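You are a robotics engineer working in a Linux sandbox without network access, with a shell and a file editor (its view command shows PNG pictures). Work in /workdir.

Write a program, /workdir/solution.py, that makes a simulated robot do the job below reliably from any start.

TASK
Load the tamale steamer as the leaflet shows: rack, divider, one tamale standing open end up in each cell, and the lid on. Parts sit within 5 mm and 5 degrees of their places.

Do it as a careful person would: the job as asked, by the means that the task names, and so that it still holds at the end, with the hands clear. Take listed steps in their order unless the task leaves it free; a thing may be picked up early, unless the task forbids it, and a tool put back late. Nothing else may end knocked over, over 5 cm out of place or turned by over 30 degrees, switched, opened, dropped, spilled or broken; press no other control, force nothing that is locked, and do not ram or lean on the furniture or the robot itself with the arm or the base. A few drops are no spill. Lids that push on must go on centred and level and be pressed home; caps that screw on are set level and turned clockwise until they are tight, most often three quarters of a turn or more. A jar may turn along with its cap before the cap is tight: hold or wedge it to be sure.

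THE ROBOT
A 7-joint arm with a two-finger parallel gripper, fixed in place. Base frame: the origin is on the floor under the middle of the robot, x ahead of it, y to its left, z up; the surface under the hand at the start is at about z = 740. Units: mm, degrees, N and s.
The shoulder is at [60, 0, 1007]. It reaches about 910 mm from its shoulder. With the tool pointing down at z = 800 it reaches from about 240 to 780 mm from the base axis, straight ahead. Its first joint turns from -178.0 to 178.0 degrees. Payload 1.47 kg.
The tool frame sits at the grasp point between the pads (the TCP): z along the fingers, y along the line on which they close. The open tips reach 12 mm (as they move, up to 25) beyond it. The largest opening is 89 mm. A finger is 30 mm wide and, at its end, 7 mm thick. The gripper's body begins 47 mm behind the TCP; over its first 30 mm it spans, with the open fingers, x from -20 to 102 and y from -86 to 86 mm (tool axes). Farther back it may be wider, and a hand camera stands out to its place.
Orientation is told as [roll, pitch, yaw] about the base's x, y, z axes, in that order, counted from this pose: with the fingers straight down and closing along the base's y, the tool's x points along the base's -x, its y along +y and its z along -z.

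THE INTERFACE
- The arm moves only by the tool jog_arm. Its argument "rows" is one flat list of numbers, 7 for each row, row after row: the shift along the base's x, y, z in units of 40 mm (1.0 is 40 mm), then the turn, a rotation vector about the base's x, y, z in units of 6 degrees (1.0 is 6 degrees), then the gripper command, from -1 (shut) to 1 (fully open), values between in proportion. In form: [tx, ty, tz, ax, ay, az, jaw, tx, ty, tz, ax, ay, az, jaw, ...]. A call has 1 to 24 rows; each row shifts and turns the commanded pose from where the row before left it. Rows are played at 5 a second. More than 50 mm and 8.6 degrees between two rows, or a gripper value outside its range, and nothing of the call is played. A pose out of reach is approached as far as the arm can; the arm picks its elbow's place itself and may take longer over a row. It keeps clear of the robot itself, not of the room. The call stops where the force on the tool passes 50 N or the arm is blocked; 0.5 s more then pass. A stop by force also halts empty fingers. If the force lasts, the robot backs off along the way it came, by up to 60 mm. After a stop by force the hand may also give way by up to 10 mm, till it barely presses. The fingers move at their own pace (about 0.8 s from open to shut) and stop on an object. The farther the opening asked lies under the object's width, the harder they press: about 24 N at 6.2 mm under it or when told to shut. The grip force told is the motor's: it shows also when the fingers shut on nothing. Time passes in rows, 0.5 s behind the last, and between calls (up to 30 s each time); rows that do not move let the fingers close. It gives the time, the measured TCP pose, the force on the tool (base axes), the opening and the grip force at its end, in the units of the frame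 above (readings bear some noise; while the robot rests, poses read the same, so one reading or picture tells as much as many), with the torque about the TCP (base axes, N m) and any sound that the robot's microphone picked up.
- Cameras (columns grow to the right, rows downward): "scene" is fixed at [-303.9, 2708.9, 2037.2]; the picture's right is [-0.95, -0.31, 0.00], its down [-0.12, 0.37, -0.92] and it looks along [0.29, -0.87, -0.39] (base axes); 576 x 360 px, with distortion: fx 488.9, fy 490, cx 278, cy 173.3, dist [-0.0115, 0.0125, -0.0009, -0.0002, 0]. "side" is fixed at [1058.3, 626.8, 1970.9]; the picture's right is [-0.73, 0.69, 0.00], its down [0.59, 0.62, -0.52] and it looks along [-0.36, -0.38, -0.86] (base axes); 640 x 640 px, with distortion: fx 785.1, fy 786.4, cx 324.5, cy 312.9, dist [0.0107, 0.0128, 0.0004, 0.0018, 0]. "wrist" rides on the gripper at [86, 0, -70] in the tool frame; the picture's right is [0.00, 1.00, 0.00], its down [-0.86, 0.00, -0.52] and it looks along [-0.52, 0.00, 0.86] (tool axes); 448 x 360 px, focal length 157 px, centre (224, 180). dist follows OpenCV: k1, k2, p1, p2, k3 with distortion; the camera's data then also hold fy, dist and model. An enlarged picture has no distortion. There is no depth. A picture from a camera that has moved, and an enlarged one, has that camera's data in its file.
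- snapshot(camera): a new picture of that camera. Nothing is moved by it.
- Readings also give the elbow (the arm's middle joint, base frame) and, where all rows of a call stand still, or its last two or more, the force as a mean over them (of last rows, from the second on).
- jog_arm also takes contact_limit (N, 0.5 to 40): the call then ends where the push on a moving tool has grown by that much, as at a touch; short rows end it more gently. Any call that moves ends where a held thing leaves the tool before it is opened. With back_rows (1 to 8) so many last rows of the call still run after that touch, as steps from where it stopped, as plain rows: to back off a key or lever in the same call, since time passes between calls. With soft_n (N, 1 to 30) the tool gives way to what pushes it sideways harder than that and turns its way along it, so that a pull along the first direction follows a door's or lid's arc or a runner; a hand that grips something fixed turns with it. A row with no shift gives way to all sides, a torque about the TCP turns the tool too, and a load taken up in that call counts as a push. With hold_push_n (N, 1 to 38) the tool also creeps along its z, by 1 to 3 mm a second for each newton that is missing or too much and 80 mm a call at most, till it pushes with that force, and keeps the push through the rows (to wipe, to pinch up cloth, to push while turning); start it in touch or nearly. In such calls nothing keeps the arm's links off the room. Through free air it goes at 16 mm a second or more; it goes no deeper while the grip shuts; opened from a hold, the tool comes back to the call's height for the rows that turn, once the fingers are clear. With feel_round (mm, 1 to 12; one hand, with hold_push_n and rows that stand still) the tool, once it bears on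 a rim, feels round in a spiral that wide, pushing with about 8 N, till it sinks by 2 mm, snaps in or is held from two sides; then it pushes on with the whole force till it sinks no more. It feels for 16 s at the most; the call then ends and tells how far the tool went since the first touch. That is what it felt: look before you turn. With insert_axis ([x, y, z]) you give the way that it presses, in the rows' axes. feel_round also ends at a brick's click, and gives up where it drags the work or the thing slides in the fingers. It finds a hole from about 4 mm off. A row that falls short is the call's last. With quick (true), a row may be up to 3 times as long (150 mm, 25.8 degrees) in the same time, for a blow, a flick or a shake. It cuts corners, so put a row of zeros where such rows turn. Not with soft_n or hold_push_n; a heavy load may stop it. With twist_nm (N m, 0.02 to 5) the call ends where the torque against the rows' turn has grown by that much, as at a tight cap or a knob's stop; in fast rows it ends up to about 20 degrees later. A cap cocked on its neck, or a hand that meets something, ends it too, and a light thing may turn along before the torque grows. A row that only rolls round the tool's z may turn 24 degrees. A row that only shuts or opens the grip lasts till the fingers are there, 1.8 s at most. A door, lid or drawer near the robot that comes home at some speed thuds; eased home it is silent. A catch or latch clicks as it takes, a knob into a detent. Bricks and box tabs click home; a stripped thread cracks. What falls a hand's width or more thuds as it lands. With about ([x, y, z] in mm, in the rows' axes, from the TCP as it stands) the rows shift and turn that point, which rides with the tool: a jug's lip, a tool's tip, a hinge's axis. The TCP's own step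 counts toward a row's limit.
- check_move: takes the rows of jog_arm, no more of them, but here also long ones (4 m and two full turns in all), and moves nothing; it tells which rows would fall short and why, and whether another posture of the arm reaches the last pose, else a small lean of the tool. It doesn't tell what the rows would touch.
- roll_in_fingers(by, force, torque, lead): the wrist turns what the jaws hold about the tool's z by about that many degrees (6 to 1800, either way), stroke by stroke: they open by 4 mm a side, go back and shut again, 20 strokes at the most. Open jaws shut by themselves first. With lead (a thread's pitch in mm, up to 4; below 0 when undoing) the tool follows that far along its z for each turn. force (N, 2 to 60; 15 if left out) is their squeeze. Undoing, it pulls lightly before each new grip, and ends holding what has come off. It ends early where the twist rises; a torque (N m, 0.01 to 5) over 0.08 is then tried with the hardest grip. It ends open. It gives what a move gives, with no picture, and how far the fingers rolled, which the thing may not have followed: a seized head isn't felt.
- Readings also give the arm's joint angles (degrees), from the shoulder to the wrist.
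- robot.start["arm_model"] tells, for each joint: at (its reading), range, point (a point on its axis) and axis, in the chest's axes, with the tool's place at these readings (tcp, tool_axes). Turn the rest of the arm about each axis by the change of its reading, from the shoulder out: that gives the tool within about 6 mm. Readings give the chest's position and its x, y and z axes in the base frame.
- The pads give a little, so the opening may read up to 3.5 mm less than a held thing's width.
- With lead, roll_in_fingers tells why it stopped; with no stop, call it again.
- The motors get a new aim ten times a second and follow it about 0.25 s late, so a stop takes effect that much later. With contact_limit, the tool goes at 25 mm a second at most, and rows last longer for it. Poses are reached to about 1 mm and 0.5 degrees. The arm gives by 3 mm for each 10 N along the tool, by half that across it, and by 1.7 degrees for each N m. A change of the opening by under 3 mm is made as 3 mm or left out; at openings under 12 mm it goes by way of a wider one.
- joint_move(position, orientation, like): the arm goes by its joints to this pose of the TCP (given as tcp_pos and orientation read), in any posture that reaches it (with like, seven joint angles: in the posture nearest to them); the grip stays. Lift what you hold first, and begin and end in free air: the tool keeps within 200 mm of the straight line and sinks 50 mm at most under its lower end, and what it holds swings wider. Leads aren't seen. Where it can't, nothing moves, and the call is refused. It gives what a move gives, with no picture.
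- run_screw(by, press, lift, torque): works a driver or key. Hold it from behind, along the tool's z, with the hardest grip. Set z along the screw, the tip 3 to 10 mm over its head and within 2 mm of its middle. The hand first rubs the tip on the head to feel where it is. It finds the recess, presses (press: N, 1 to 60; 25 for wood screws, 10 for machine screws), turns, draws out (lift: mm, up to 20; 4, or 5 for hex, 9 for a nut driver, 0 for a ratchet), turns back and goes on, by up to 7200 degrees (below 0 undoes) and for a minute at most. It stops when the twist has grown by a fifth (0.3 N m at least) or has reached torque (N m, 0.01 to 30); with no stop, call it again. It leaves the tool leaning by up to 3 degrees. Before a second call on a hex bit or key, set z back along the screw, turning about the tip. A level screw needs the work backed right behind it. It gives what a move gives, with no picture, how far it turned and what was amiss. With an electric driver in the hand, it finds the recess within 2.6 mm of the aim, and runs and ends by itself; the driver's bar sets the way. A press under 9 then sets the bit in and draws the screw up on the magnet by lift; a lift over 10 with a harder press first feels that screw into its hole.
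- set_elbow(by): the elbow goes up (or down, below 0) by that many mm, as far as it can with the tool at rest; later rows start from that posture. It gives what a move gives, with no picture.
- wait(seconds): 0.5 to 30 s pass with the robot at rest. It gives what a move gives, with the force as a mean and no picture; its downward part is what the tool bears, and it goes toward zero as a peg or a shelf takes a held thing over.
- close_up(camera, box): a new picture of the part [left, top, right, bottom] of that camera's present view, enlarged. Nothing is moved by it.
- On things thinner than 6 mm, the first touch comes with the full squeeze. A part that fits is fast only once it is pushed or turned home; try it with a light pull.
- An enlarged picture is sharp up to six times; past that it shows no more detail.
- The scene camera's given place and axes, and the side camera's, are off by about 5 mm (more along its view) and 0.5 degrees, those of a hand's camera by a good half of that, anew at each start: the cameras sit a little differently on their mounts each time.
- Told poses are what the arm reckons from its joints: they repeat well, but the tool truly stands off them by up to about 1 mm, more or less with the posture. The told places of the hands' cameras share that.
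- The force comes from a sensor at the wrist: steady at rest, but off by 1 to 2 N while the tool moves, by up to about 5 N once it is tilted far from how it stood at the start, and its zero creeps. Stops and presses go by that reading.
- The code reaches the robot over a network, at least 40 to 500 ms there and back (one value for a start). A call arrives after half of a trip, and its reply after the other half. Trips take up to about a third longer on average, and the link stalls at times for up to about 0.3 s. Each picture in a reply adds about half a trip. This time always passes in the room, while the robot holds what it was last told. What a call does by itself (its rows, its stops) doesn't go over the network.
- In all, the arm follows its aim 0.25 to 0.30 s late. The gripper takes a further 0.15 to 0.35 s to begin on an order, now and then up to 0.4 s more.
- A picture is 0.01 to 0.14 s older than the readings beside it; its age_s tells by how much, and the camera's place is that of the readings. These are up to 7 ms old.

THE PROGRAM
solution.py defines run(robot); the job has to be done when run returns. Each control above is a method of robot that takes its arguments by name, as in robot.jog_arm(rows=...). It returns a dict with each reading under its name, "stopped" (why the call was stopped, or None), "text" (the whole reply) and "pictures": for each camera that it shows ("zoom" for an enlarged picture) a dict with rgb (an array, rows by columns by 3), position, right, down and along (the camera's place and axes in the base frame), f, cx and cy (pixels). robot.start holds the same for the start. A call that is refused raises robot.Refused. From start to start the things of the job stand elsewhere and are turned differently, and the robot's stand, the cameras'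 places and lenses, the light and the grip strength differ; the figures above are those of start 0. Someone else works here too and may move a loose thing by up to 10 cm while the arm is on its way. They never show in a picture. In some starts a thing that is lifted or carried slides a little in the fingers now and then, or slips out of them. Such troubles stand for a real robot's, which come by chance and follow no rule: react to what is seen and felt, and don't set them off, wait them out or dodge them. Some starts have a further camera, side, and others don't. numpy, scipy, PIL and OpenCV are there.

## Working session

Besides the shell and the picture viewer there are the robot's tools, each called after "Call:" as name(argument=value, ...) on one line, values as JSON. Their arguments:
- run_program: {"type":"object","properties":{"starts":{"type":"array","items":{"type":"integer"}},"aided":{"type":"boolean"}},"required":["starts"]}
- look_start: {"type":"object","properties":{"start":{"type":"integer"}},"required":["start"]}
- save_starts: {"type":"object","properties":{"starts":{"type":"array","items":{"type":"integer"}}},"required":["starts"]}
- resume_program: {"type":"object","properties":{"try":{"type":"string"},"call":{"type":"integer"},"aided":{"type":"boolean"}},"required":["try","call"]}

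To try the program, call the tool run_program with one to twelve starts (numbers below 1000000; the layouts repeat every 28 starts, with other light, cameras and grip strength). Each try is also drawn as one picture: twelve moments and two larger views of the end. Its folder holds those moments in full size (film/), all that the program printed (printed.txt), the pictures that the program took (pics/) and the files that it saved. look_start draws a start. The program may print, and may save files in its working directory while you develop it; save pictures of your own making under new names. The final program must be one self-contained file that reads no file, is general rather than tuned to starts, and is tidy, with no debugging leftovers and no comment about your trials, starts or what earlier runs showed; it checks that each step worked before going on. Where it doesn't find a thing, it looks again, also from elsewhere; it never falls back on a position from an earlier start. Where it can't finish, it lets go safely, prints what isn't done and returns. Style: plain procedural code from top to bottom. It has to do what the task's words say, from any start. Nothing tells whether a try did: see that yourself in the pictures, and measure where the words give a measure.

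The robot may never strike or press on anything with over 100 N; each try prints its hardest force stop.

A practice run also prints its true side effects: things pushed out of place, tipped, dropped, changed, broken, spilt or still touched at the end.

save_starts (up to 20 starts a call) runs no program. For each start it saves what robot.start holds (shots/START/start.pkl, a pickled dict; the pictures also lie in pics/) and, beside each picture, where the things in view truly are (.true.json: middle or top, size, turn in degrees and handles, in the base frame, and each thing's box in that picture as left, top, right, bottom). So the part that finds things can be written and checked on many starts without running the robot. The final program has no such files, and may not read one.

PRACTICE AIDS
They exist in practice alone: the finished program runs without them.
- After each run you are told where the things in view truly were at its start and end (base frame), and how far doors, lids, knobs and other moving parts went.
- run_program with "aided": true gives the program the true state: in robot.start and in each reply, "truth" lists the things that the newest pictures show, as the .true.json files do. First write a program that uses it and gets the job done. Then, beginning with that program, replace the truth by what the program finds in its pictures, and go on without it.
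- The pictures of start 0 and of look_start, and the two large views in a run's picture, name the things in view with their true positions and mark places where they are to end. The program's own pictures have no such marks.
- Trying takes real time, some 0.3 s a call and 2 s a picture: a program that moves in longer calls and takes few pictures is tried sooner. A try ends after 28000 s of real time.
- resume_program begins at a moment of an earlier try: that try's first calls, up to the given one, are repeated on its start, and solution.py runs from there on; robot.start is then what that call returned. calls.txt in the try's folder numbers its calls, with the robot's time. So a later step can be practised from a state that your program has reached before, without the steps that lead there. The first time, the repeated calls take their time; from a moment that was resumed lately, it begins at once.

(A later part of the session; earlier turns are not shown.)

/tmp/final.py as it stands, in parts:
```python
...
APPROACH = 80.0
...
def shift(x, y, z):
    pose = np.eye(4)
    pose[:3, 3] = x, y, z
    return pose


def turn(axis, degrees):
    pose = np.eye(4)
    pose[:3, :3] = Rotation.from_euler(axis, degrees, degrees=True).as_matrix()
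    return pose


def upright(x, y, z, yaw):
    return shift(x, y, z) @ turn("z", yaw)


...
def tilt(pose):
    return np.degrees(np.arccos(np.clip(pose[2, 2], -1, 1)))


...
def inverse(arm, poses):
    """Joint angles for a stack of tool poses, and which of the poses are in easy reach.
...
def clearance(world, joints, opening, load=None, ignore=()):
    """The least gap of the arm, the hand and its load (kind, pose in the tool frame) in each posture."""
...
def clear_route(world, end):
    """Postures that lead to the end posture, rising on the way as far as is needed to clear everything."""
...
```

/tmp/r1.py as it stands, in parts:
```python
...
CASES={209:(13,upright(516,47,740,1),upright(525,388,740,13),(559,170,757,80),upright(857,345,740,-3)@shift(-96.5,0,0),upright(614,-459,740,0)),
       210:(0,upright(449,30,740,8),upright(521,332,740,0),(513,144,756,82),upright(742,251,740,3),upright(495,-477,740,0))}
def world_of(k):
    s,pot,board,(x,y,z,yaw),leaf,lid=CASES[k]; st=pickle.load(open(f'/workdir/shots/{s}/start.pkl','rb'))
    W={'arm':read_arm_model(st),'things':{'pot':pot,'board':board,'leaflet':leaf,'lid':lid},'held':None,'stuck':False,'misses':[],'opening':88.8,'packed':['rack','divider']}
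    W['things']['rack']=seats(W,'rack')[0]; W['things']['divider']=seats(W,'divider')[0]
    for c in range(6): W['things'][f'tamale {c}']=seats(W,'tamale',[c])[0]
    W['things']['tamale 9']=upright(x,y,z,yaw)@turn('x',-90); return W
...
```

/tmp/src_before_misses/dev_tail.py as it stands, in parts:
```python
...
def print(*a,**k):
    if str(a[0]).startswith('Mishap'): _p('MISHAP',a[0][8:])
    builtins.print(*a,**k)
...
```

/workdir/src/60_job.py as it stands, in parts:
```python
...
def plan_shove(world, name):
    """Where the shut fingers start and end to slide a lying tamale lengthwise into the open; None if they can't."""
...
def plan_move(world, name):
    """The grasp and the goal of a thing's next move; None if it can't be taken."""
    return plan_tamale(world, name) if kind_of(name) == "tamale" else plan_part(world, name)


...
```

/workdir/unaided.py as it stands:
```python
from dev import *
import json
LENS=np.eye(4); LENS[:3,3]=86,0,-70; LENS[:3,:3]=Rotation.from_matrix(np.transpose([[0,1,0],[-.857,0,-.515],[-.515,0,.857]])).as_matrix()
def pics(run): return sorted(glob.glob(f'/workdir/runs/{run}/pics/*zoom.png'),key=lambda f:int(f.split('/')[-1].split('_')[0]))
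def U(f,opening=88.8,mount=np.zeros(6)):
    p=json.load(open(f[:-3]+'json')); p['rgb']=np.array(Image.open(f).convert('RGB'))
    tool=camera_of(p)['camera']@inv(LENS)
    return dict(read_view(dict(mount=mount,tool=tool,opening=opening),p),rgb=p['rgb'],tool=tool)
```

```bash
cd /workdir; cat src/10_head.py; cat src/50_finding.py
```

```text
"""Loads the tamale steamer: rack, divider, seven upright tamales, lid.

Only the wrist camera is used. Things are found by fitting their outlines to the edges in its
pictures. A tamale is first stood up on the board, then taken from above and lowered into its cell.
Poses are 4 x 4 matrices in the base frame; lengths are in mm and angles in degrees.
"""
import warnings
from contextlib import suppress
from itertools import product

import cv2
import numpy as np
from numpy.linalg import inv
from scipy.optimize import least_squares
from scipy.spatial import ConvexHull
from scipy.spatial.transform import Rotation

warnings.filterwarnings("ignore", "Gimbal lock")

# Sizes of the things; heights count from each thing's own foot.
TABLE_Z = 740.0
POT_RADIUS, POT_BORE, POT_HEIGHT, POT_FLOOR = 96.6, 92.6, 158.0, 4.0
HANDLE_HEIGHT, HANDLE_RADIUS, GLINT_RADIUS = 135.7, 3.5, 1.5
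HANDLE_BENDS = ((101.0, 33.4), (117.5, 29.7), (123.6, 25.8), (125.2, 19.0))
RACK_RADIUS, RACK_DECK, RACK_HEIGHT, POST_RADIUS = 90.2, 26.0, 148.0, 7.0
DECK_THICKNESS, RACK_HOLE_RADIUS, RACK_HOLE_RINGS = 3.0, 2.9, ((21.6, 8), (39.6, 14), (57.6, 20), (75.6, 26))
LEG_RING, LEG_RADIUS = 73.3, 4.6
VANE_RADIUS, VANE_HEIGHT, VANE_HALF = 88.7, 65.5, 1.0
TUBE_RADIUS, TUBE_BORE, TUBE_HEIGHT = 12.2, 8.0, 112.3
LID_RADIUS, LID_EDGE, LID_HEIGHT, LIP_RADIUS, LIP_DEPTH = 99.0, 9.6, 53.0, 88.0, 8.0
KNOB_RADIUS, KNOB_EDGE = 16.8, 49.5
TAMALE_WIDTH, TAMALE_THICKNESS, TAMALE_LENGTH = 47.0, 33.0, 114.0
BOARD_HALF_X, BOARD_HALF_Y, BOARD_HEIGHT = 155.0, 160.0, 12.0
LEAFLET_HALF_WIDTH, LEAFLET_DEPTH, LEAFLET_HEIGHT = 212.0, 148.0, 265.0

# A tamale's husk and tie as ovals (z, half width, half thickness, y), and its frayed rim.
HUSK_SECTIONS = ((-55.3, 19.8, 12.3, -2.8), (-48.2, 22.6, 16.2, -1.3), (-30.0, 23.9, 17.2, -1.0),
                 (0.0, 24.0, 17.0, -0.7), (25.0, 23.1, 14.6, -0.5), (50.0, 20.0, 13.0, 0.0))
TIE, TIE_HALF = (-12.9, 25.4, 18.1, -0.6), 2.0
RIM_HALF_WIDTHS = (19.6, 18.4, 17.2, 19.7, 19.2, 19.7, 20.1, 18.7, 17.8, 18.5, 17.5, 20.4,
                   20.5, 20.8, 20.9, 19.7, 19.2, 21.2, 21.1, 22.0, 21.7, 19.4, 19.7, 17.4,
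                   19.8, 19.9, 19.8, 20.0, 18.8, 17.2, 18.2, 18.3, 19.3, 20.6, 19.9)
RIM_HEIGHTS = (58.9, 55.2, 52.1, 56.0, 58.7, 57.4, 54.3, 52.4, 53.3, 55.8, 58.3, 58.5,
               55.6, 52.7, 52.2, 56.7, 58.7, 52.0, 53.0, 58.7, 56.4, 52.1, 52.6, 56.3,
               58.1, 58.3, 55.5, 53.4, 52.2, 54.4, 57.6, 58.8, 56.3, 52.4, 54.6)

CELLS = 7
CELL_ANGLE = 360.0 / CELLS
CELL_RADIUS = 64.0

# Where the steel parts are held: the height of the pads on the post, tube or knob, and its width.
HOLDS = {"rack": (131, 2 * POST_RADIUS), "divider": (93, 2 * TUBE_RADIUS), "lid": (44, 2 * KNOB_RADIUS)}
# For a part that lies on its side: the height of the pads, and the hand's leans from its axis.
SIDE_HOLDS = {"rack": (88, (80, 90, 70, 60, 50)), "divider": (85, (60, 70, 50)), "lid": (44, ())}
# For a part that is taken by its edge: how many such holds it has, their width, and the tilt that it is set down in.
EDGE_HOLDS = {"rack": (6, DECK_THICKNESS, 125.3), "divider": (CELLS, DECK_THICKNESS, 90), "lid": (12, 12.0, 50)}

APPROACH = 80.0
FULL_OPENING = 88.8
SHOULDER = np.array([60.0, 0.0, 0.0])


class Mishap(Exception):
    """A step went wrong; a fresh look may mend it."""


# ---------------------------------------------------------------- poses

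def shift(x, y, z):
    pose = np.eye(4)
    pose[:3, 3] = x, y, z
    return pose


def turn(axis, degrees):
    pose = np.eye(4)
    pose[:3, :3] = Rotation.from_euler(axis, degrees, degrees=True).as_matrix()
    return pose


def upright(x, y, z, yaw):
    return shift(x, y, z) @ turn("z", yaw)


def hand_down(yaw=0.0, lean=0.0):
    """Fingers down, the camera's side towards yaw; a positive lean raises the camera."""
    return turn("z", yaw) @ turn("y", -lean) @ np.diag([1.0, -1.0, -1.0, 1.0])


def lying(x, y, z, yaw, pitch=0.0, roll=0.0):
    """A tamale on its side with its open end towards yaw."""
    return upright(x, y, z, yaw) @ turn("y", 90 - pitch) @ turn("z", roll - 90)


def turned(pose, angles, axis="z"):
    return [pose @ turn(axis, angle) for angle in angles]


def raised(pose, height):
    return shift(0, 0, height) @ pose


def apply(pose, points):
    """Points (n x 3) carried by one pose or by a stack of poses."""
    return points @ np.swapaxes(pose[..., :3, :3], -1, -2) + pose[..., None, :3, 3]


def heading(vector):
    return np.degrees(np.arctan2(vector[1], vector[0]))


def tilt(pose):
    return np.degrees(np.arccos(np.clip(pose[2, 2], -1, 1)))


def wrap(angle, period=360.0):
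    return (angle + period / 2) % period - period / 2


def bearing(pose):
    """The direction of a pose from the shoulder."""
    return heading(pose[:3, 3] - SHOULDER)


def apart(pose, other):
    """Level distance between two poses."""
    return np.linalg.norm(pose[:2, 3] - other[:2, 3])


def mismatch(pose, other):
    """Distance and angle between two poses."""
    return (np.linalg.norm(pose[:3, 3] - other[:3, 3]),
            np.degrees(Rotation.from_matrix(pose[:3, :3] @ other[:3, :3].T).magnitude()))


def nudge(pose, step):
    """The pose shifted and turned along and about its own axes."""
    change = shift(*step[:3])
    change[:3, :3] = Rotation.from_rotvec(step[3:], degrees=True).as_matrix()
    return pose @ change


def circle(radius, z, count):
    angles = np.arange(count) * 2 * np.pi / count
    return np.column_stack([radius * np.cos(angles), radius * np.sin(angles), np.full(count, float(z))])


def grid(reach, step, axes=((1, 0, 0), (0, 1, 0))):
    """Offsets that fill a disc in the plane of two axes."""
    steps = np.arange(-(reach // step), reach // step + 1) * step
    pairs = np.stack(np.meshgrid(steps, steps), -1).reshape(-1, 2)
    return pairs[np.hypot(*pairs.T) <= reach] @ np.array(axes, float)


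# ---------------------------------------------------------------- finding things

# How far a thing may be off in nudge's six steps.
ON_LEVEL = np.array([8, 8, 0, 0, 0, 5.0])
NEARLY_LEVEL = np.array([8, 8, 1.5, 1, 1, 5.0])
ON_ITS_SIDE = np.array([8, 0.7, 8, 0.7, 5, 1.5])
ANY_WAY = np.array([6, 6, 6, 5, 5, 5.0])

# For the search of the whole table: the turns tried, the grid's step, the blur and the least fit that counts.
SWEEPS = {"leaflet": (range(-30, 31, 5), 12, 3.0, 0.6), "board": (range(-30, 31, 5), 12, 3.0, 0.5),
          "pot": ([0], 6, 1.5, 0.5), "lid": ([0], 6, 1.5, 0.6), "rack": ([0], 6, 1.5, 0.5),
          "divider": (np.arange(7) * CELL_ANGLE / 7, 7, 1.5, 0.33)}
# Until the camera is calibrated its views disagree a little, and this share of the least fit is enough.
UNCALIBRATED_SHARE = 0.7
ROUGH_SHAPES = {"rack": "deck"}
# The least fit that counts from close by, and the least that shows a fallen part to have landed in its place.
CLOSE_FITS = {"rack": 0.4, "divider": 0.35, "lid": 0.42, "tamale": 0.22}
LANDED_FITS = {"rack": 0.52, "divider": 0.47, "lid": 0.67}


def tamales(world):
    return [name for name in world["things"] if kind_of(name) == "tamale"]


def in_pot(world, pose):
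    return apart(pose, world["things"]["pot"]) < POT_RADIUS


def support_at(world, point):
    """The height of the rack's deck, the board or the table under a point."""
    if in_pot(world, shift(*point)):
        return TABLE_Z + POT_FLOOR + RACK_DECK
    x, y, _ = apply(inv(world["things"]["board"]), point[None])[0]
    return TABLE_Z + BOARD_HEIGHT * (abs(x) < BOARD_HALF_X and abs(y) < BOARD_HALF_Y)


def seats(world, kind, cells=range(CELLS)):
    """The poses that the leaflet gives a part, with all the turns in which it looks the same."""
    pot, deck = world["things"]["pot"], POT_FLOOR + RACK_DECK
    if kind == "rack":
        return turned(raised(pot, POT_FLOOR), (0, 180))
    if kind == "divider":
        return turned(raised(pot, deck), 180 + np.arange(CELLS) * CELL_ANGLE)
    if kind == "lid":
        return turned(raised(pot, POT_HEIGHT - LIP_DEPTH), range(0, 360, 15))
    return [pot @ turn("z", cell * CELL_ANGLE) @ upright(CELL_RADIUS, 0, deck + TAMALE_LENGTH / 2, yaw)
            for cell in cells for yaw in (0, 180)]


def seated(world, name, cells=range(CELLS)):
    """Whether a part was last seen in its place."""
    kind, pose = kind_of(name), world["things"][name]
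    if kind == "lid":
        pose = pose @ turn("z", heading(world["things"]["pot"][:, 0]) - heading(pose[:, 0]))
    misses = np.array([mismatch(pose, seat) for seat in seats(world, kind, cells)])
    return bool((misses < (3.0 if kind == "tamale" else 3.5, 3.0)).all(1).any())


def within_rim(world, view):
    return masked(view, cover(view, apply(world["things"]["pot"], circle(POT_BORE, POT_HEIGHT, 36)), 0))


def beside(world, views, names):
    """The views without the pot or the lid, whose round edges are easily taken for the rack's."""
    for name in set(names) & set(world["things"]):
        radius, heights = {"pot": (POT_RADIUS, (0, POT_HEIGHT)), "lid": (LID_RADIUS, (0, LID_EDGE))}[name]
        body = apply(world["things"][name], np.vstack([circle(radius, z, 36) for z in heights]))
        views = [masked(view, 1 - cover(view, body)) for view in views]
    return views


def table_places(step, nearest=220, farthest=900):
    places = grid(farthest, step) + SHOULDER + (0, 0, TABLE_Z)
    return places[places[:, 0] > nearest]


def along_the_way(world, start, points, reach):
    """Which of the points lie within reach of the way from a pose to the pot, as a thing that fell on it would."""
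    way = np.linspace(start[:2, 3], world["things"]["pot"][:2, 3], 20)
    return np.linalg.norm(points[..., None, :2] - way, axis=-1).min(-1) < reach


def sweep_table(world, views, kind):
    """Finds an upright thing where it was before, or else anywhere on the table. Returns its pose, or None."""
    yaws, step, blur, least = SWEEPS[kind]
    shape, play = ROUGH_SHAPES.get(kind, kind), ANY_WAY if kind in HOLDS else ON_LEVEL
    views = beside(world, views, {"pot", "lid"} - {kind} if kind in HOLDS else ())
    if kind in world["things"] and world["places"]:
        pose, quality = best_fit(views, shape, [world["things"][kind]], grid(6, 2), play, blur=1.0)
        if quality > least + 0.1:
            return pose
    places = table_places(step, 500, 1050) if kind == "leaflet" else table_places(step)
    if kind == "board":
        places = places[apply(inv(world["things"]["leaflet"]), places)[:, 0] < 0]
    scores = np.array([match(views, shape, turn("z", yaw), places, blur, 56, from_above=True) for yaw in yaws])
    fits = []
    for _ in range(6):
        k, place = np.unravel_index(scores.argmax(), scores.shape)
        scores[:, np.linalg.norm(places - places[place], axis=1) < 35] = -1
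        guesses = turned(upright(*places[place], yaws[k]), range(-60, 61, 4) if kind == "pot" else (-4, 0, 4))
        fits.append(best_fit(views, shape, guesses, grid(1.5 * step, step / 3), play, keep=1, blur=1.0))
    pose, quality = best_of(fits)
    return pose if quality > least * (1 if world["mount"].any() else UNCALIBRATED_SHARE) else None


def view_from_above(world, pose, height, angles, back):
    """Takes the camera over a pose, with its side turned by the first of the angles that the arm can manage."""
    for angle in angles:
        for lean in (0, 10, 20, 30):
            side = upright(*pose[:3, 3], bearing(pose) + angle)
            tool = side @ shift(0, 0, height) @ hand_down(0, lean) @ shift(-back, 0, 0)
            if room(world, [tool], world["opening"])[0] > 25:
                return travel(world, tool)
    raise Mishap("the camera can't be brought over a thing")


def look_around(world, spot, height, sides=(-1, 1), back=50):
    """Close views of what lies within a hand's width of a spot, from its right (-1), far side (0) or left (1)."""
    views = []
    for side in sides:
        view_from_above(world, spot, height, (75 * side, 45 * side, 15 * side), back)
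        views.append(photograph(world, "pot", raised(spot, -POT_HEIGHT), margin=4))
    return views


def fit_closely(views, kind, pose):
    """Fits a steel part, which may be a little off this pose and turned about its own axis, to close views."""
    play = NEARLY_LEVEL if tilt(pose) < 3 else ANY_WAY
    guesses = turned(pose, np.arange(-25, 26, 5) if kind == "divider" else (-1, 0, 1))
    pose, quality = best_fit(views, ROUGH_SHAPES.get(kind, kind), guesses, grid(14, 2), play)
    if kind == "rack":
        return best_fit(views, kind, turned(pose, np.arange(-90, 90, 1.5)), grid(3, 1), play)
    return pose, quality


def tumbled(kind, leans, step, rolls=(0,)):
    """Poses of a part that leans in any direction, in steps of some degrees, with its broadest part on the origin."""
    middle = shift(0, 0, -{"rack": RACK_DECK, "divider": VANE_HEIGHT / 2, "lid": LID_EDGE}[kind])
    return [turn("z", yaw) @ turn("y", lean) @ turn("z", 180 + roll) @ middle for lean in leans for roll in rolls
            for yaw in np.linspace(0, 360, 1 + int(360 / step * np.sin(np.radians(lean))), endpoint=False)]


def grounded(kind, poses):
    """The poses moved up or down until the thing just touches the height 0."""
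    return [raised(pose, -underside(kind, pose)) for pose in poses]


def search_poses(views, kind, guesses, places):
    """Tries each guess at each place and refines the likeliest. Returns the best pose and how well it fits."""
    shape, peaks = ROUGH_SHAPES.get(kind, kind), []
    for guess in guesses:
        scores = match(views, shape, guess, places, 2.0, 64, from_above=True)
        peaks.append((scores.max(), shift(*places[scores.argmax()]) @ guess))
    nearby = np.vstack([grid(9, 3) + (0, 0, z) for z in range(-12, 13, 4)])
    steps = [(0, 0, 0, *lean[:2], roll) for lean in grid(6, 4) for roll in ((-4, 4) if kind == "divider" else (0,))]
    return best_of(best_fit(views, shape, [nudge(pose, step) for step in steps], nearby, ANY_WAY, 2, 1.0)
                   for _, pose in sorted(peaks, key=lambda peak: -peak[0])[:100])


def changed_places(views, places):
    """Those of the places where the table has most changed since it was first seen."""
    edges, showing = 0, 0.3
    for view in views:
        layers = np.dstack([np.linalg.norm(view["edges"], axis=2) ** 2 * view["free"], view["free"]])
        values = sample(cv2.GaussianBlur(layers, (0, 0), 16), project(view, places + (0, 0, 60)))
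        edges, showing = edges + values[:, 0], showing + values[:, 1]
    return places[np.argsort(-edges / showing)[:1200]]


def find_fallen_part(world, kind, table_views, pot_views):
    """Finds a steel part that lies in any way: in or on the pot, on the table, or leaning on something."""
    pose, quality = fit_closely(pot_views, kind, seats(world, kind)[0])
    if quality > LANDED_FITS[kind]:
        return pose
    views = [only_changes(view) for view in table_views]
    rolls = np.arange(4 if kind == "divider" else 1) * CELL_ANGLE / 4
    pot, places = world["things"]["pot"][:3, 3], table_places(9)
    places = places[along_the_way(world, world["places"][kind], places, 300)]
< truncated 74 characters >xis=1) > POT_RADIUS + 10])
    on_pot = np.vstack([grid(66 if z < 140 else 120, 10) + pot + (0, 0, z) for z in range(30, 200, 11)])
    pose, quality = best_of([
        search_poses(views, kind, tumbled(kind, range(0, 100, 11), 11, rolls), on_pot),
        search_poses(views, kind, grounded(kind, tumbled(kind, range(0, 177, 11), 11, rolls)), on_table)])
    if quality < 0.3:
        raise Mishap(f"the {kind} is not to be seen")
    return fit_closely(views, kind, pose)[0]


def husk_in(world, view):
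    """An image that is 1 where the view has the colour of a corn husk."""
    husk = (view["yellow"] > world["white"] + 0.22).astype(np.float32)
    return cv2.morphologyEx(husk, cv2.MORPH_CLOSE, np.ones((3, 3)))


def husk_share(world, views, pose):
    """How much of a tamale's picture has the husk's colour."""
    covers = [cover(view, outline(view, "tamale", pose), 0) * view["free"] for view in views]
    husk = sum((area * husk_in(world, view)).sum() for area, view in zip(covers, views))
    return husk / (sum(area.sum() for area in covers) + 1)


def filling_shows(views, pose):
    """Whether the red filling is seen in a tamale's open end."""
    mouth = apply(pose, oval(50, 15, 9))
    shades = np.hstack([view["yellow"][cover(view, mouth, 0) * view["free"] > 0] for view in views])
    return len(shades) > 10 and np.ptp(np.percentile(shades, (4, 60))) > 0.25


def add_tamale(world, pose):
    world["seen"] += 1
    world["things"][f"tamale {world['seen']}"] = pose


def unexplained(world, view):
    """An image that is 1 where the view shows neither the hand, nor the leaflet, nor a known tamale."""
    covers = [cover(view, outline(view, kind_of(name), world["things"][name])) for name in ("leaflet", *tamales(world))]
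    return view["free"] * (1 - np.max(covers, 0))


def stray_husk(world, views, tried):
    """The view and the pixel of the thickest patch of husk that no known tamale explains, or None."""
    patches = []
    for view in views:
        left = husk_in(world, view) * unexplained(world, view)
        for point in tried:
            left *= 1 - cover(view, point + circle(45, 0, 12))
        depths = cv2.distanceTransform(left.astype(np.uint8), cv2.DIST_L2, 3)
        for row, column in zip(*np.nonzero((depths == cv2.dilate(depths, np.ones((9, 9)))) & (depths > 2))):
            point = point_at(view, column + 1j * row, TABLE_Z + 30)
            thickness = depths[row, column] * np.linalg.norm(point - view["camera"][:3, 3]) / view["f"]
            if thickness > 9 and point[0] > 180 and along_the_way(world, world["things"]["board"], point, 320):
                patches.append((thickness, view, column + 1j * row))
    return max(patches, key=lambda patch: patch[0])[1:] if patches else None


def find_flat_tamales(world, views):
    """Finds the tamales that lie flat on the board or on the table."""
    tried = []
    while len(tamales(world)) < CELLS and len(tried) < 25 and (patch := stray_husk(world, views, tried)):
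        point = point_at(*patch, TABLE_Z + 30)
        point = point_at(*patch, support_at(world, point) + TAMALE_THICKNESS / 2)
        guesses = [lying(*point, yaw) for yaw in range(0, 360, 12)]
        pose, quality = best_fit(views, "tamale", guesses, grid(50, 4), ON_ITS_SIDE, blur=1.5)
        known = any(apart(pose, world["things"][name]) < 30 for name in tamales(world))
        if quality > 0.33 and husk_share(world, views, pose) > 0.75 and not known:
            add_tamale(world, pose)
        else:
            tried.append(point)


def gap_round_tamale(world, poses):
    """How far a tamale in each of the poses would be from the nearest thing; below 0 it would be in it."""
    spheres = load_spheres("tamale")
    centres = apply(poses, spheres[:, :3])
    x, y, z = np.moveaxis(apply(inv(world["things"]["divider"]), centres), -1, 0)
    across = np.hypot(x, y) * np.sin(np.radians(wrap(heading([x, y]), CELL_ANGLE)))
    vanes = np.hypot(across, np.hypot(np.maximum(np.hypot(x, y) - VANE_RADIUS, 0), np.maximum(z - VANE_HEIGHT, 0)))
    return np.minimum(gap_to_things(world, centres, spheres[:, 3], ["divider"]), (vanes - spheres[:, 3]).min(-1))


def fit_stray(world, views, places):
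    """Fits a tamale that lies in any way at one of the places, where it covers husk and has room."""
    layers = [0.5 + (husk_in(world, view) - 0.5) * unexplained(world, view) for view in views]
    core, peaks = load_spheres("tamale")[:, :3] * (2, 1, 1.2), []
    for guess in [lying(0, 0, 0, yaw, pitch, roll) for pitch in range(-90, 91, 15) for roll in range(0, 180, 45)
                  for yaw in np.linspace(0, 360, 1 + int(23 * np.cos(np.radians(pitch))), endpoint=False)]:
        points = places[:, None] + apply(guess, core)
        husk = sum(sample(layer, project(view, points)).mean(1) for view, layer in zip(views, layers))
        poses = np.tile(guess, (600, 1, 1))
        poses[:, :3, 3] = places[np.argsort(-husk)[:600]]
        poses = poses[gap_round_tamale(world, poses) > -11][:150]
        if len(poses):
            scores = match(views, "tamale", poses[0], poses[:, :3, 3] - poses[0, :3, 3], 2.5, 100)
            peaks.append((scores.max(), poses[scores.argmax()]))
    fits = []
    for _, pose in sorted(peaks, key=lambda peak: -peak[0])[:25]:
        for end in turned(refine(views, "tamale", pose, ANY_WAY), (0, 180), "x"):
            nearby = np.vstack([grid(3, 3) + along * end[:3, 2] for along in (-8, -4, 0, 4, 8)])
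            fits.append(best_fit(views, "tamale", turned(end, range(0, 360, 20)), nearby, ANY_WAY, keep=1, blur=1.0))
    return max(((pose, quality) for pose, quality in fits
                if gap_round_tamale(world, pose) > -7 and (tilt(pose) > 35 or filling_shows(views, pose))),
               key=lambda fit: (fit[1] - 0.25) * sum(len(outline(view, "tamale", fit[0])) for view in views),
               default=(shift(*places[0]), 0))


def find_stray_tamales(world, views):
    """Looks closely, from three sides, at each patch of husk that is left, for a tamale that lies in any way."""
    tried = []
    while len(tamales(world)) < CELLS and len(tried) < 4 and (patch := stray_husk(world, views, tried)):
        inside = in_pot(world, shift(*point_at(*patch, TABLE_Z + 125)))
        heights = TABLE_Z + (np.arange(85, 206, 8) if inside else np.arange(16, 81, 8))
        spot = shift(*point_at(*patch, np.median(heights)))
        close_views = look_around(world, spot, 190, (-1, 0, 1), 20)
        places = np.vstack([grid(56, 7) + point_at(*patch, z) for z in heights])
        pose, quality = fit_stray(world, close_views, places)
        middle = support_at(world, pose[:3, 3]) + TAMALE_LENGTH / 2
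        if tilt(pose) < 4 and abs(pose[2, 3] - middle) < 10:
            pose = upright(*pose[:2, 3], middle, heading(pose[:, 0]))
            pose, quality = best_fit(close_views, "tamale", turned(pose, (0, 180)), grid(6, 1.5), ON_LEVEL)
        if quality > 0.3 and husk_share(world, close_views, pose) > max(0.4 if inside else 0.6, 0.85 - quality):
            add_tamale(world, pose)
        else:
            tried.append(spot[:3, 3])


def note_pose(world, name, pose):
    """Takes note of where a thing is; what is packed goes with the pot."""
    for part in world["packed"] if name == "pot" else []:
        world["things"][part] = pose @ inv(world["things"]["pot"]) @ world["things"][part]
    world["things"][name] = pose


def look_into_pot(world, height=115):
    """Measures the pot from two sides, and the tamales that stand in its cells. Returns the views."""
    views = look_around(world, raised(world["things"]["pot"], POT_HEIGHT), height)
    pose, quality = best_fit(views, "pot", turned(world["things"]["pot"], (-3, 0, 3)), grid(10, 2), ON_LEVEL)
    for name in tamales(world):
        if in_pot(world, world["things"][name]):
            del world["things"][name]
    if quality > 0.45:
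        note_pose(world, "pot", pose)
    inner = [within_rim(world, view) for view in views]
    for cell in range(CELLS if "divider" in world["packed"] else 0):
        seat = seats(world, "tamale", [cell])[0]
        pose, quality = best_fit(inner, "tamale", turned(seat, range(0, 360, 10)), grid(10, 1.5), ON_LEVEL, blur=1.0)
        near = apart(pose, seat) < 7 and abs(wrap(heading(pose[:, 0]) - heading(seat[:, 0]), 180)) < 10
        if near and quality > 0.3 and husk_share(world, inner, pose) > 0.4 and filling_shows(inner, pose):
            add_tamale(world, pose)
    world["checked"] = True
    return views


def survey(world):
    """Looks the table over, from other places than the last time, and finds all but the tamales. Returns the views.

    The first view looks far ahead and serves only to find the leaflet.
    """
    reach, swing = ((500, -8), (420, 8))[world["surveys"] % 2]
    world["surveys"] += 1
    views = []
    for angle, lean in ((22, 40), (36, 15), (3, 15), (-35, 15)):
        tool = shift(*SHOULDER) @ turn("z", angle + swing) @ shift(reach, 0, TABLE_Z + 450) @ hand_down(0, lean)
        travel(world, tool)
        views.append(close_up(world, np.tile(world["lens"]["size"], 2) * (0.138, 0, 0.862, 0.723)))
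        views[-1]["first shades"] = world["first shades"].setdefault((reach, angle), views[-1]["shades"])
    for kind in SWEEPS:
        if kind in world["packed"]:
            continue
        if (pose := sweep_table(world, views if kind == "leaflet" else views[1:], kind)) is not None:
            note_pose(world, kind, pose)
        elif kind not in world["things"] and kind not in world["places"]:
            raise Mishap(f"the {kind} is not to be seen")
    if world["mount"].any() and not world["places"]:
        world["places"] = {part: world["things"][part] for part in HOLDS}
    return views[1:]


def find_everything(world):
    table_views = survey(world)
    outer_views = beside(world, table_views, ["pot"])
    for name in tamales(world):
        del world["things"][name]
    find_flat_tamales(world, outer_views)
    fallen = [part for part in HOLDS if part not in world["things"]]
    pot_views = look_into_pot(world, 190 if fallen else 115)
    for part in fallen:
        world["things"][part] = find_fallen_part(world, part, table_views, pot_views)
    if "divider" in world["packed"] and not in_pot(world, world["things"]["lid"]):
        find_stray_tamales(world, [within_rim(world, view) for view in pot_views] + outer_views)


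def calibrate(world):
    """Finds the camera's white from the rack's deck, and how it sits on the hand from the deck's holes."""
    views = survey(world)
    rack, holes = world["things"]["rack"], rack_holes()
    deck = apply(rack, circle(66, RACK_DECK, 24))
    shades = np.hstack([sample(view["yellow"], project(view, deck)) for view in views])
    world["white"] = np.median(shades[shades != 0])
    views, fits = [], []
    for yaw, lean in ((-90, 25), (-90, 0), (0, 0), (90, 0), (90, 25)):
        tool = upright(*rack[:3, 3], bearing(rack) + yaw) @ shift(-lean, 0, 215) @ hand_down(0, lean)
        if room(world, [tool], world["opening"])[0] > 20:
            travel(world, tool)
            views.append(photograph(world, "rack", rack))
            rack = inspect(world, "rack", rack, views[-1])
            fits.append(rack)
    seen = [project(view, apply(fit, holes)) for view, fit in zip(views, fits)]

    def errors(values):
        points = apply(nudge(rack, values[6:]), holes)
        misses = np.hstack([project({**view, "camera": nudge(view["camera"], values[:6])}, points) - pixels
                            for view, pixels in zip(views, seen)])
        height = points[:, 2].mean() - TABLE_Z - RACK_DECK
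        return np.r_[misses.real, misses.imag, values[:3], 10 * values[3:6], 3 * height]

    if len(views) < 3 or np.std((result := least_squares(errors, np.zeros(12))).fun) > 1.2:
        raise Mishap("the views of the rack don't agree")
    world["mount"] = result.x[:6]


def inspect(world, name, pose, view=None):
    """Measures, from close by, a thing that should be at about this pose."""
    kind = kind_of(name)
    view = view or photograph(world, kind, pose)
    if kind != "lid" and in_pot(world, pose) and pose[2, 3] < TABLE_Z + 90:
        view = within_rim(world, view)
    if kind == "tamale":
        axis = "z" if tilt(pose) < 45 else "y" if abs(pose[2, 1]) > 0.7 else "x"
        ends = turned(pose, (0, 180), axis) if 60 < tilt(pose) < 120 else [pose]
        guesses = [guess for end in ends for side in turned(end, (0, 180))
                   for guess in turned(side, range(-6, 7, 2), axis)]
        play = ON_LEVEL if tilt(pose) < 3 else ON_ITS_SIDE if abs(pose[2, 1]) > 0.995 else ANY_WAY / 2
        pose, quality = best_fit([view], kind, guesses, grid(10, 1.5), play)
        if quality < 0.5 and len(ends) > 1:
            guesses = [guess for end in turned(pose, (0, 180), axis) for guess in turned(end, range(0, 360, 10))]
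            pose, quality = best_of([(pose, quality), best_fit([view], kind, guesses, grid(6, 1.5), ANY_WAY / 2, 6)])
    else:
        pose, quality = fit_closely([view], kind, pose)
    if quality < CLOSE_FITS[kind]:
        raise Mishap(f"the {kind} is not where it should be")
    return pose


def inspect_grip(world):
    """Measures how the carried thing sits in the fingers: it may have slid or swung between the pads."""
    kind, tool, pose = kind_of(world["held"]), world["tool"], world["tool"] @ world["grip"]
    views = [photograph(world, kind, pose)]
    across = world["grip"][1, :3] ** 2
    play = np.r_[1.5 - 0.5 * across, 0.3 + 1.2 * across]
    if kind != "tamale":
        play[5] = 3
    guesses = turned(pose, {"rack": range(-90, 90, 2), "divider": range(-24, 25, 2)}.get(kind, [0]))
    pose, quality = best_fit(views, kind, guesses, np.zeros((1, 3)), 0.7 * play, keep=5)
    pads = tool @ shift(0, 0, 12)
    guesses = [swung @ inv(pads) @ pose for swung in turned(pads, np.arange(-15, 16, 1.5), "y")]
    slid, slid_quality = best_fit(views, kind, guesses, grid(14, 1, (tool[:3, 0], tool[:3, 2])), play, keep=6, blur=1.5)
    if max(quality, slid_quality) < 0.25:
        raise Mishap(f"the {kind} is not in the fingers as it should be")
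    world["grip"] = inv(tool) @ (slid if slid_quality > quality + 0.04 else pose)


def inspect_pot(world):
    """Makes sure, with a thing held over it, that the pot is still in its place."""
    kind, pot = kind_of(world["held"]), world["things"]["pot"]
    view = photograph(world, "pot", pot, margin=4)
    if kind != "divider":
        view = masked(view, 1 - cover(view, outline(view, kind, world["tool"] @ world["grip"]), 3))
    shares = []
    for reach in (2, 12):
        pose = best_fit([view], "pot", [pot], grid(reach, 1), ON_LEVEL * reach / 15, blur=1.0)[0]
        evidence, showing = agreement(view, outline(view, "pot", pose), np.zeros((1, 3)), 0.0)[:, 0]
        shares.append((evidence + 3) / (showing + 5))
    if shares[0] < max(0.3, shares[1] - 0.15):
        raise Mishap("the pot is not where it was")
```

```bash
cd /workdir; export OMP_NUM_THREADS=1 OPENBLAS_NUM_THREADS=1; nproc; cat dev.py | head -30; cat check.py | head -40; ls runs/039_start210 | head; cat > /tmp/r2.py <<'E'
import sys; sys.path.insert(0,'/workdir'); sys.path.insert(0,'/tmp')
from r1 import *
import time
from multiprocessing import Pool
def one(a):
    k,i=a; rng=np.random.default_rng(i+k)
    W=world_of(k); fs=pics(f'039_start{k}')
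    x,y,z,yaw=CASES[k][3]
    W['things']['tamale 9']=upright(x+rng.normal()*3,y+rng.normal()*3,z,yaw+rng.normal()*4+180*(i%2))@turn('x',-90)
    t=tool_of[k]; W['joints']=inverse(W['arm'],[t])[0][0]
    c=plan_move(W,'tamale 9')
    if not c: return k,i,'none',bool(plan_shove(W,'tamale 9'))
    tool=W['things']['tamale 9']@c[0]; a=tool@shift(0,0,-APPROACH); end=inverse(W['arm'],[a])[0][0]
    out=[]
    for o in (88.8,77,62,52.5):
        W['opening']=o
        try: r=len(clear_route(W,end))
        except Mishap as m: r=str(m)[9:18]
        out.append((round(float(clearance(W,end[None],o)[0]),1),r))
    return k,i,np.round(a[:3,3]),np.round(a[:3,2],2),round(tilt(c[1])),out
tool_of={k:U(pics(f'039_start{k}')[-1])['tool'] for k in CASES}
if __name__=='__main__':
    with Pool(4) as p:
        for r in p.imap(one,[(k,i) for k in CASES for i in range(8)]): print(*r)
E
time python3 /tmp/r2.py
```

```text
1
import pickle, time, glob, sys
from PIL import Image
import numpy as np
np.set_printoptions(precision=2,suppress=True,linewidth=170)
for _f in sorted(glob.glob('/workdir/src/[0-9]*.py')): exec(compile(open(_f).read(),_f,'exec'))
inv=np.linalg.inv
def truth_things(truth):
    out={}; k=0
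    for t in truth:
        x,y,z=t['centre']; yaw=t['yaw']; n=t['name'].split()[-1]; f=t['foot_top_z'][0]
        if n=='tamale': out[f'tamale {k}']=upright(x,y,z,yaw)@turn('x',-t['tilt']); k+=1
        elif n=='divider': out[n]=upright(x,y,f,yaw+180)@shift(-4.35,0,0)
        elif n=='leaflet': out[n]=upright(x,y,f,yaw+90)@shift(-96.5,0,0)
        elif n=='board': out[n]=upright(x,y,f,yaw+90)
        elif n in('pot','rack','lid'): out[n]=upright(x,y,f,yaw)
    return out
def near(T,P): return min([v for k,v in T.items() if 'tamale' in k],key=lambda v:np.linalg.norm(v[:3,3]-P[:3,3]))
def load(run): return pickle.load(open(f'/workdir/runs/{run}/log.pkl','rb'))
def V(e,mount=None): return dict(read_view(dict(mount=e.get('mount',np.zeros(6)) if mount is None else mount,tool=e['tool'],opening=e['w']),e['pic']),rgb=e['pic']['rgb'])
def draw(view,items,sc=2,gamma=.7,mask=True):
    im=cv2.resize((255*(view['rgb']/255.)**gamma).astype(np.uint8),None,fx=sc,fy=sc,interpolation=cv2.INTER_CUBIC)
    if mask:
        for c in cv2.findContours(cv2.resize(view['free'],None,fx=sc,fy=sc).astype(np.uint8),cv2.RETR_LIST,cv2.CHAIN_APPROX_SIMPLE)[0]: cv2.polylines(im,[c],True,(255,0,255),1)
    for it in items:
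        kind,pose=it[:2]; col=it[2] if len(it)>2 else (0,255,0)
        p=(project(view,outline(view,kind,pose))+.5+.5j)*sc-.5-.5j
        for a,b in p:
            a,b=a+(b-a)*.2,a+(b-a)*.8
            if max(abs(a),abs(b))<1e4: cv2.line(im,(int(a.real*16),int(a.imag*16)),(int(b.real*16),int(b.imag*16)),col,1,cv2.LINE_AA,4)
    return im
"""check.py RUN...: measures the loaded pot in the last two whole-pot pictures; the camera is calibrated from the run's rack pictures."""
from unaided import *
import dev
def meta(f): return json.load(open(f[:-3]+'json'))
def mount_of(fs):
    high=[meta(f)['position'][2]>1200 for f in fs]; a=high.index(False); b=a+high[a:].index(True)
    views=[U(f) for f in fs[a-3:a]]; W={'things':{},'places':{},'mount':np.zeros(6),'white':None}
    for k in('pot','lid','rack'):
        y,s,bl,l=SWEEPS[k]; SWEEPS[k]=(y,s,bl,.3); W['things'][k]=sweep_table(W,views,k)
    rack=W['things']['rack']; holes=rack_holes(); views=[U(f) for f in fs[a:b]]; fits=[]
    for v in views: rack=fit_closely([v],'rack',rack)[0]; fits.append(rack)
    seen=[project(v,apply(f,holes)) for v,f in zip(views,fits)]
    def errors(x):
        P=apply(nudge(rack,x[6:]),holes); m=np.hstack([project({**v,'camera':nudge(v['camera'],x[:6])},P)-s for v,s in zip(views,seen)])
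        return np.r_[m.real,m.imag,x[:3],10*x[3:6],3*(P[:,2].mean()-TABLE_Z-RACK_DECK)]
    return least_squares(errors,np.zeros(12)).x[:6]
if __name__=='__main__':
  ims=[];labels=[]
  for run in sys.argv[1:]:
    fs=pics(run); m=mount_of(fs); M=[meta(f) for f in fs]
    whole=[abs(U(f)['tool'][2,3]-1013)<14 and x['f']<420 for f,x in zip(fs[-30:],M[-30:])]
    k=max(i for i in range(29) if whole[i] and whole[i+1] and np.linalg.norm(np.subtract(M[-30+i]['right'],M[-29+i]['right']))>.6)
    views=[U(f,mount=m) for f in fs[-30:][k:k+2]]
    c=np.mean([point_at(v,224+180j,TABLE_Z+POT_HEIGHT) for v in views],0)
    pot,q=best_fit(views,'pot',[upright(c[0],c[1],TABLE_Z,a) for a in range(-20,21,2)],grid(50,3),ON_LEVEL)
    W={'things':{'pot':pot}}; rows=[]
    inner=[within_rim(W,v) for v in views]
    for cell in range(7):
        seat=seats(W,'tamale',[cell])[0]
        p,qq=best_fit(inner,'tamale',turned(seat,range(0,360,10)),grid(10,1.5),ON_LEVEL,blur=1.0)
        rows.append((apart(p,seat),abs(wrap(heading(p[:,0])-heading(seat[:,0]),180)),qq))
    s=seats(W,'divider')[0]; d,dq=best_fit(inner,'divider',turned(s,range(-10,11,2)),grid(5,1),ON_LEVEL,blur=1.0); r=np.array(rows)
    print(run[4:],f'pic {k-30} mount {np.round(m[:3])} pot {np.round(pot[:2,3])} {heading(pot[:,0]):.0f} | tamales worst {r[:,0].max():.1f} mm {r[:,1].max():.1f} deg, fit>={r[:,2].min():.2f} | divider {apart(d,s):.1f} mm {wrap(heading(d[:,0])-heading(s[:,0]),CELL_ANGLE):.1f} deg',flush=True)
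    ims.append(draw(views[0],[],1,mask=False)); labels.append(run)
  sheet(ims,3 if len(ims)<10 else 4,labels=labels)
calls.txt
film
film.png
pics
printed.txt
solution.py
209 0 none True
209 1 [625. 175. 849.] [-0.36 -0.12 -0.93] 90 [(21.3, 'no clear '), (24.4, 3), (28.8, 'no clear '), (30.8, 3)]
209 2 none True
209 3 [627. 176. 849.] [-0.36 -0.13 -0.93] 90 [(23.7, 3), (26.5, 3), (30.6, 3), (31.9, 3)]
209 4 [616. 190. 849.] [-0.23 -0.3  -0.93] 90 [(26.3, 4), (29.6, 3), (34.2, 3), (37.7, 3)]
209 5 [630. 164. 846.] [-0.34  0.03 -0.94] 90 [(3.7, 7), (6.2, 8), (7.0, 8), (7.3, 8)]
209 6 [630. 172. 849.] [-0.37 -0.1  -0.93] 90 [(21.4, 'no clear '), (24.7, 3), (27.7, 3), (28.2, 3)]
209 7 [626. 170. 846.] [-0.34  0.03 -0.94] 90 [(8.5, 7), (11.2, 7), (9.5, 8), (10.8, 8)]
210 0 none True
210 1 none True
210 2 none True
210 3 none True
210 4 none True
210 5 none True
210 6 none True
210 7 none True
real	0m23.072s
user	0m44.339s
sys	0m0.249s
```

```bash
cd /workdir; export OMP_NUM_THREADS=1 OPENBLAS_NUM_THREADS=1; timeout 500 python3 check.py 039_start{208,211,212,213,214,215,216,217,218,219}
```

```text
start208 pic -7 mount [ 0.  1. -8.] pot [517. -39.] -3 | tamales worst 3.4 mm 2.7 deg, fit>=0.54 | divider 2.6 mm 0.3 deg
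start211 pic -10 mount [ 2. -1. -5.] pot [539.  45.] 4 | tamales worst 4.0 mm 5.7 deg, fit>=0.54 | divider 2.4 mm -0.1 deg
start212 pic -9 mount [-0. -0.  3.] pot [542. -39.] -10 | tamales worst 2.4 mm 4.6 deg, fit>=0.58 | divider 2.6 mm -0.1 deg
start213 pic -8 mount [ 1. -1. -3.] pot [502.  52.] 7 | tamales worst 2.2 mm 6.2 deg, fit>=0.55 | divider 1.7 mm 0.5 deg
start214 pic -8 mount [ 1. -0. -5.] pot [537.  85.] -5 | tamales worst 2.0 mm 6.2 deg, fit>=0.57 | divider 1.2 mm 0.3 deg
start215 pic -8 mount [ 4.  0. -4.] pot [618.  63.] 4 | tamales worst 2.7 mm 1.6 deg, fit>=0.55 | divider 1.5 mm -0.6 deg
start216 pic -7 mount [ 2. -0.  3.] pot [568.  11.] 8 | tamales worst 3.3 mm 5.8 deg, fit>=0.51 | divider 0.9 mm -0.7 deg
start217 pic -8 mount [ 2.  1. -2.] pot [482. 199.] 0 | tamales worst 1.5 mm 2.7 deg, fit>=0.54 | divider 1.1 mm -0.3 deg
start218 pic -9 mount [ 0.  0. -2.] pot [576.  92.] 7 | tamales worst 2.2 mm 5.7 deg, fit>=0.53 | divider 1.0 mm -0.2 deg
start219 pic -7 mount [ 2. -1. -7.] pot [535.  26.] 3 | tamales worst 1.3 mm 3.0 deg, fit>=0.54 | divider 0.2 mm 0.4 deg
```

View /tmp/a.png

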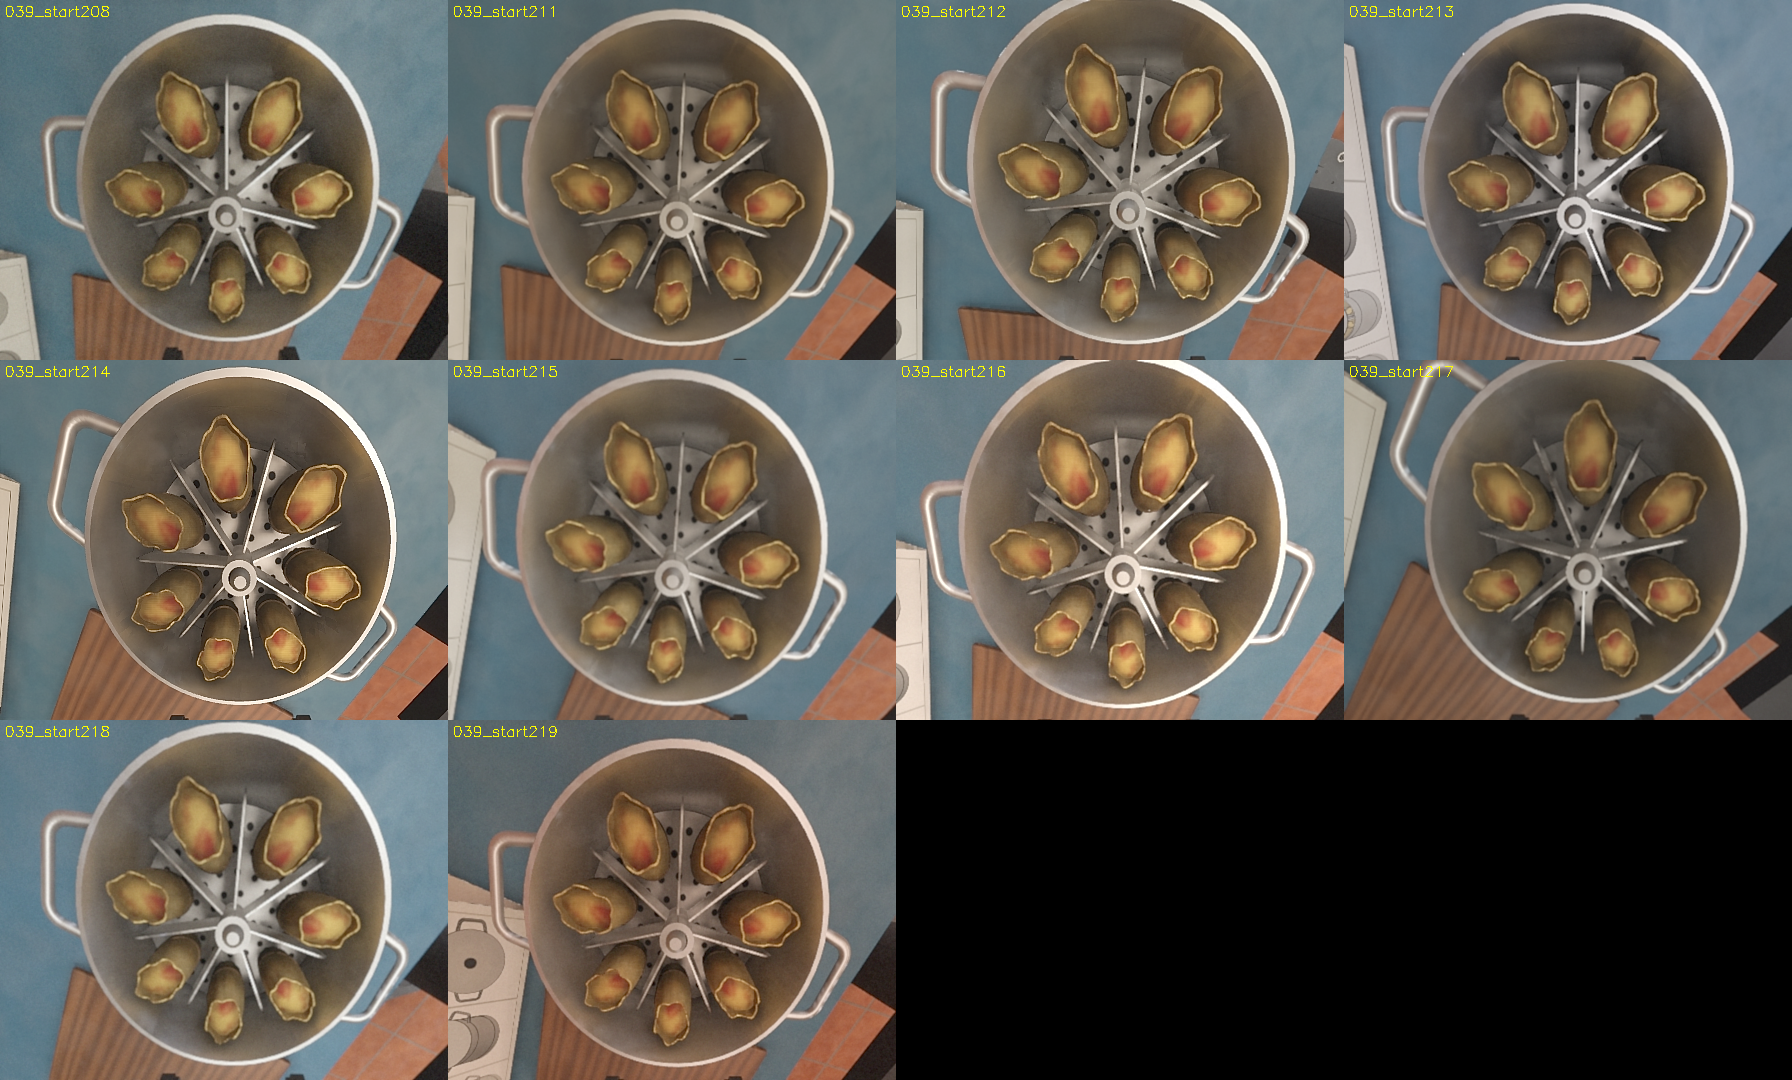

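```bash
cd /workdir; cat unaided.py; cat src/dev_truth.py; ls runs/039_start210/pics | tail -14; cat runs/039_start210/pics/$(ls runs/039_start210/pics | grep json | tail -1)
```

```text
from dev import *
import json
LENS=np.eye(4); LENS[:3,3]=86,0,-70; LENS[:3,:3]=Rotation.from_matrix(np.transpose([[0,1,0],[-.857,0,-.515],[-.515,0,.857]])).as_matrix()
def pics(run): return sorted(glob.glob(f'/workdir/runs/{run}/pics/*zoom.png'),key=lambda f:int(f.split('/')[-1].split('_')[0]))
def U(f,opening=88.8,mount=np.zeros(6)):
    p=json.load(open(f[:-3]+'json')); p['rgb']=np.array(Image.open(f).convert('RGB'))
    tool=camera_of(p)['camera']@inv(LENS)
    return dict(read_view(dict(mount=mount,tool=tool,opening=opening),p),rgb=p['rgb'],tool=tool)


def run(robot):
    truth=robot.snapshot(camera='wrist')['truth']; T={}; k=0
    for t in truth:
        x,y,z=t['centre']; yaw=t['yaw']; n=t['name'].split()[-1]; f=t['foot_top_z'][0]
        if n=='tamale': T[f'tamale {k}']=upright(x,y,z,yaw)@turn('x',-t['tilt']); k+=1
        elif n=='divider': T[n]=upright(x,y,f,yaw+180)@shift(-4.35,0,0)
        elif n in('pot','rack'): T[n]=upright(x,y,f,yaw)
    W={'things':T}; out=[]
    for n,p in T.items():
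        if n=='pot': continue
        s=min(seats(W,kind_of(n)),key=lambda s:sum(mismatch(p,s)))
        out.append(f"{n[0]} {mismatch(p,s)[0]:.1f}mm {wrap(heading(p[:,0])-heading(s[:,0]),180):.1f}/{tilt(p):.0f}")
    print('TRUE',' | '.join(out))
969_zoom.json
969_zoom.png
976_zoom.json
976_zoom.png
983_zoom.json
983_zoom.png
987_zoom.json
987_zoom.png
989_zoom.json
989_zoom.png
992_zoom.json
992_zoom.png
996_zoom.json
996_zoom.png
{"position": [461.9, -2.1, 1082.6], "right": [-0.9394, -0.3427, -0.0019], "down": [-0.2945, 0.8046, 0.5156], "along": [-0.1751, 0.4849, -0.8568], "f": 281.3, "cx": 231.2, "cy": 322.4, "age_s": 0.066}
```

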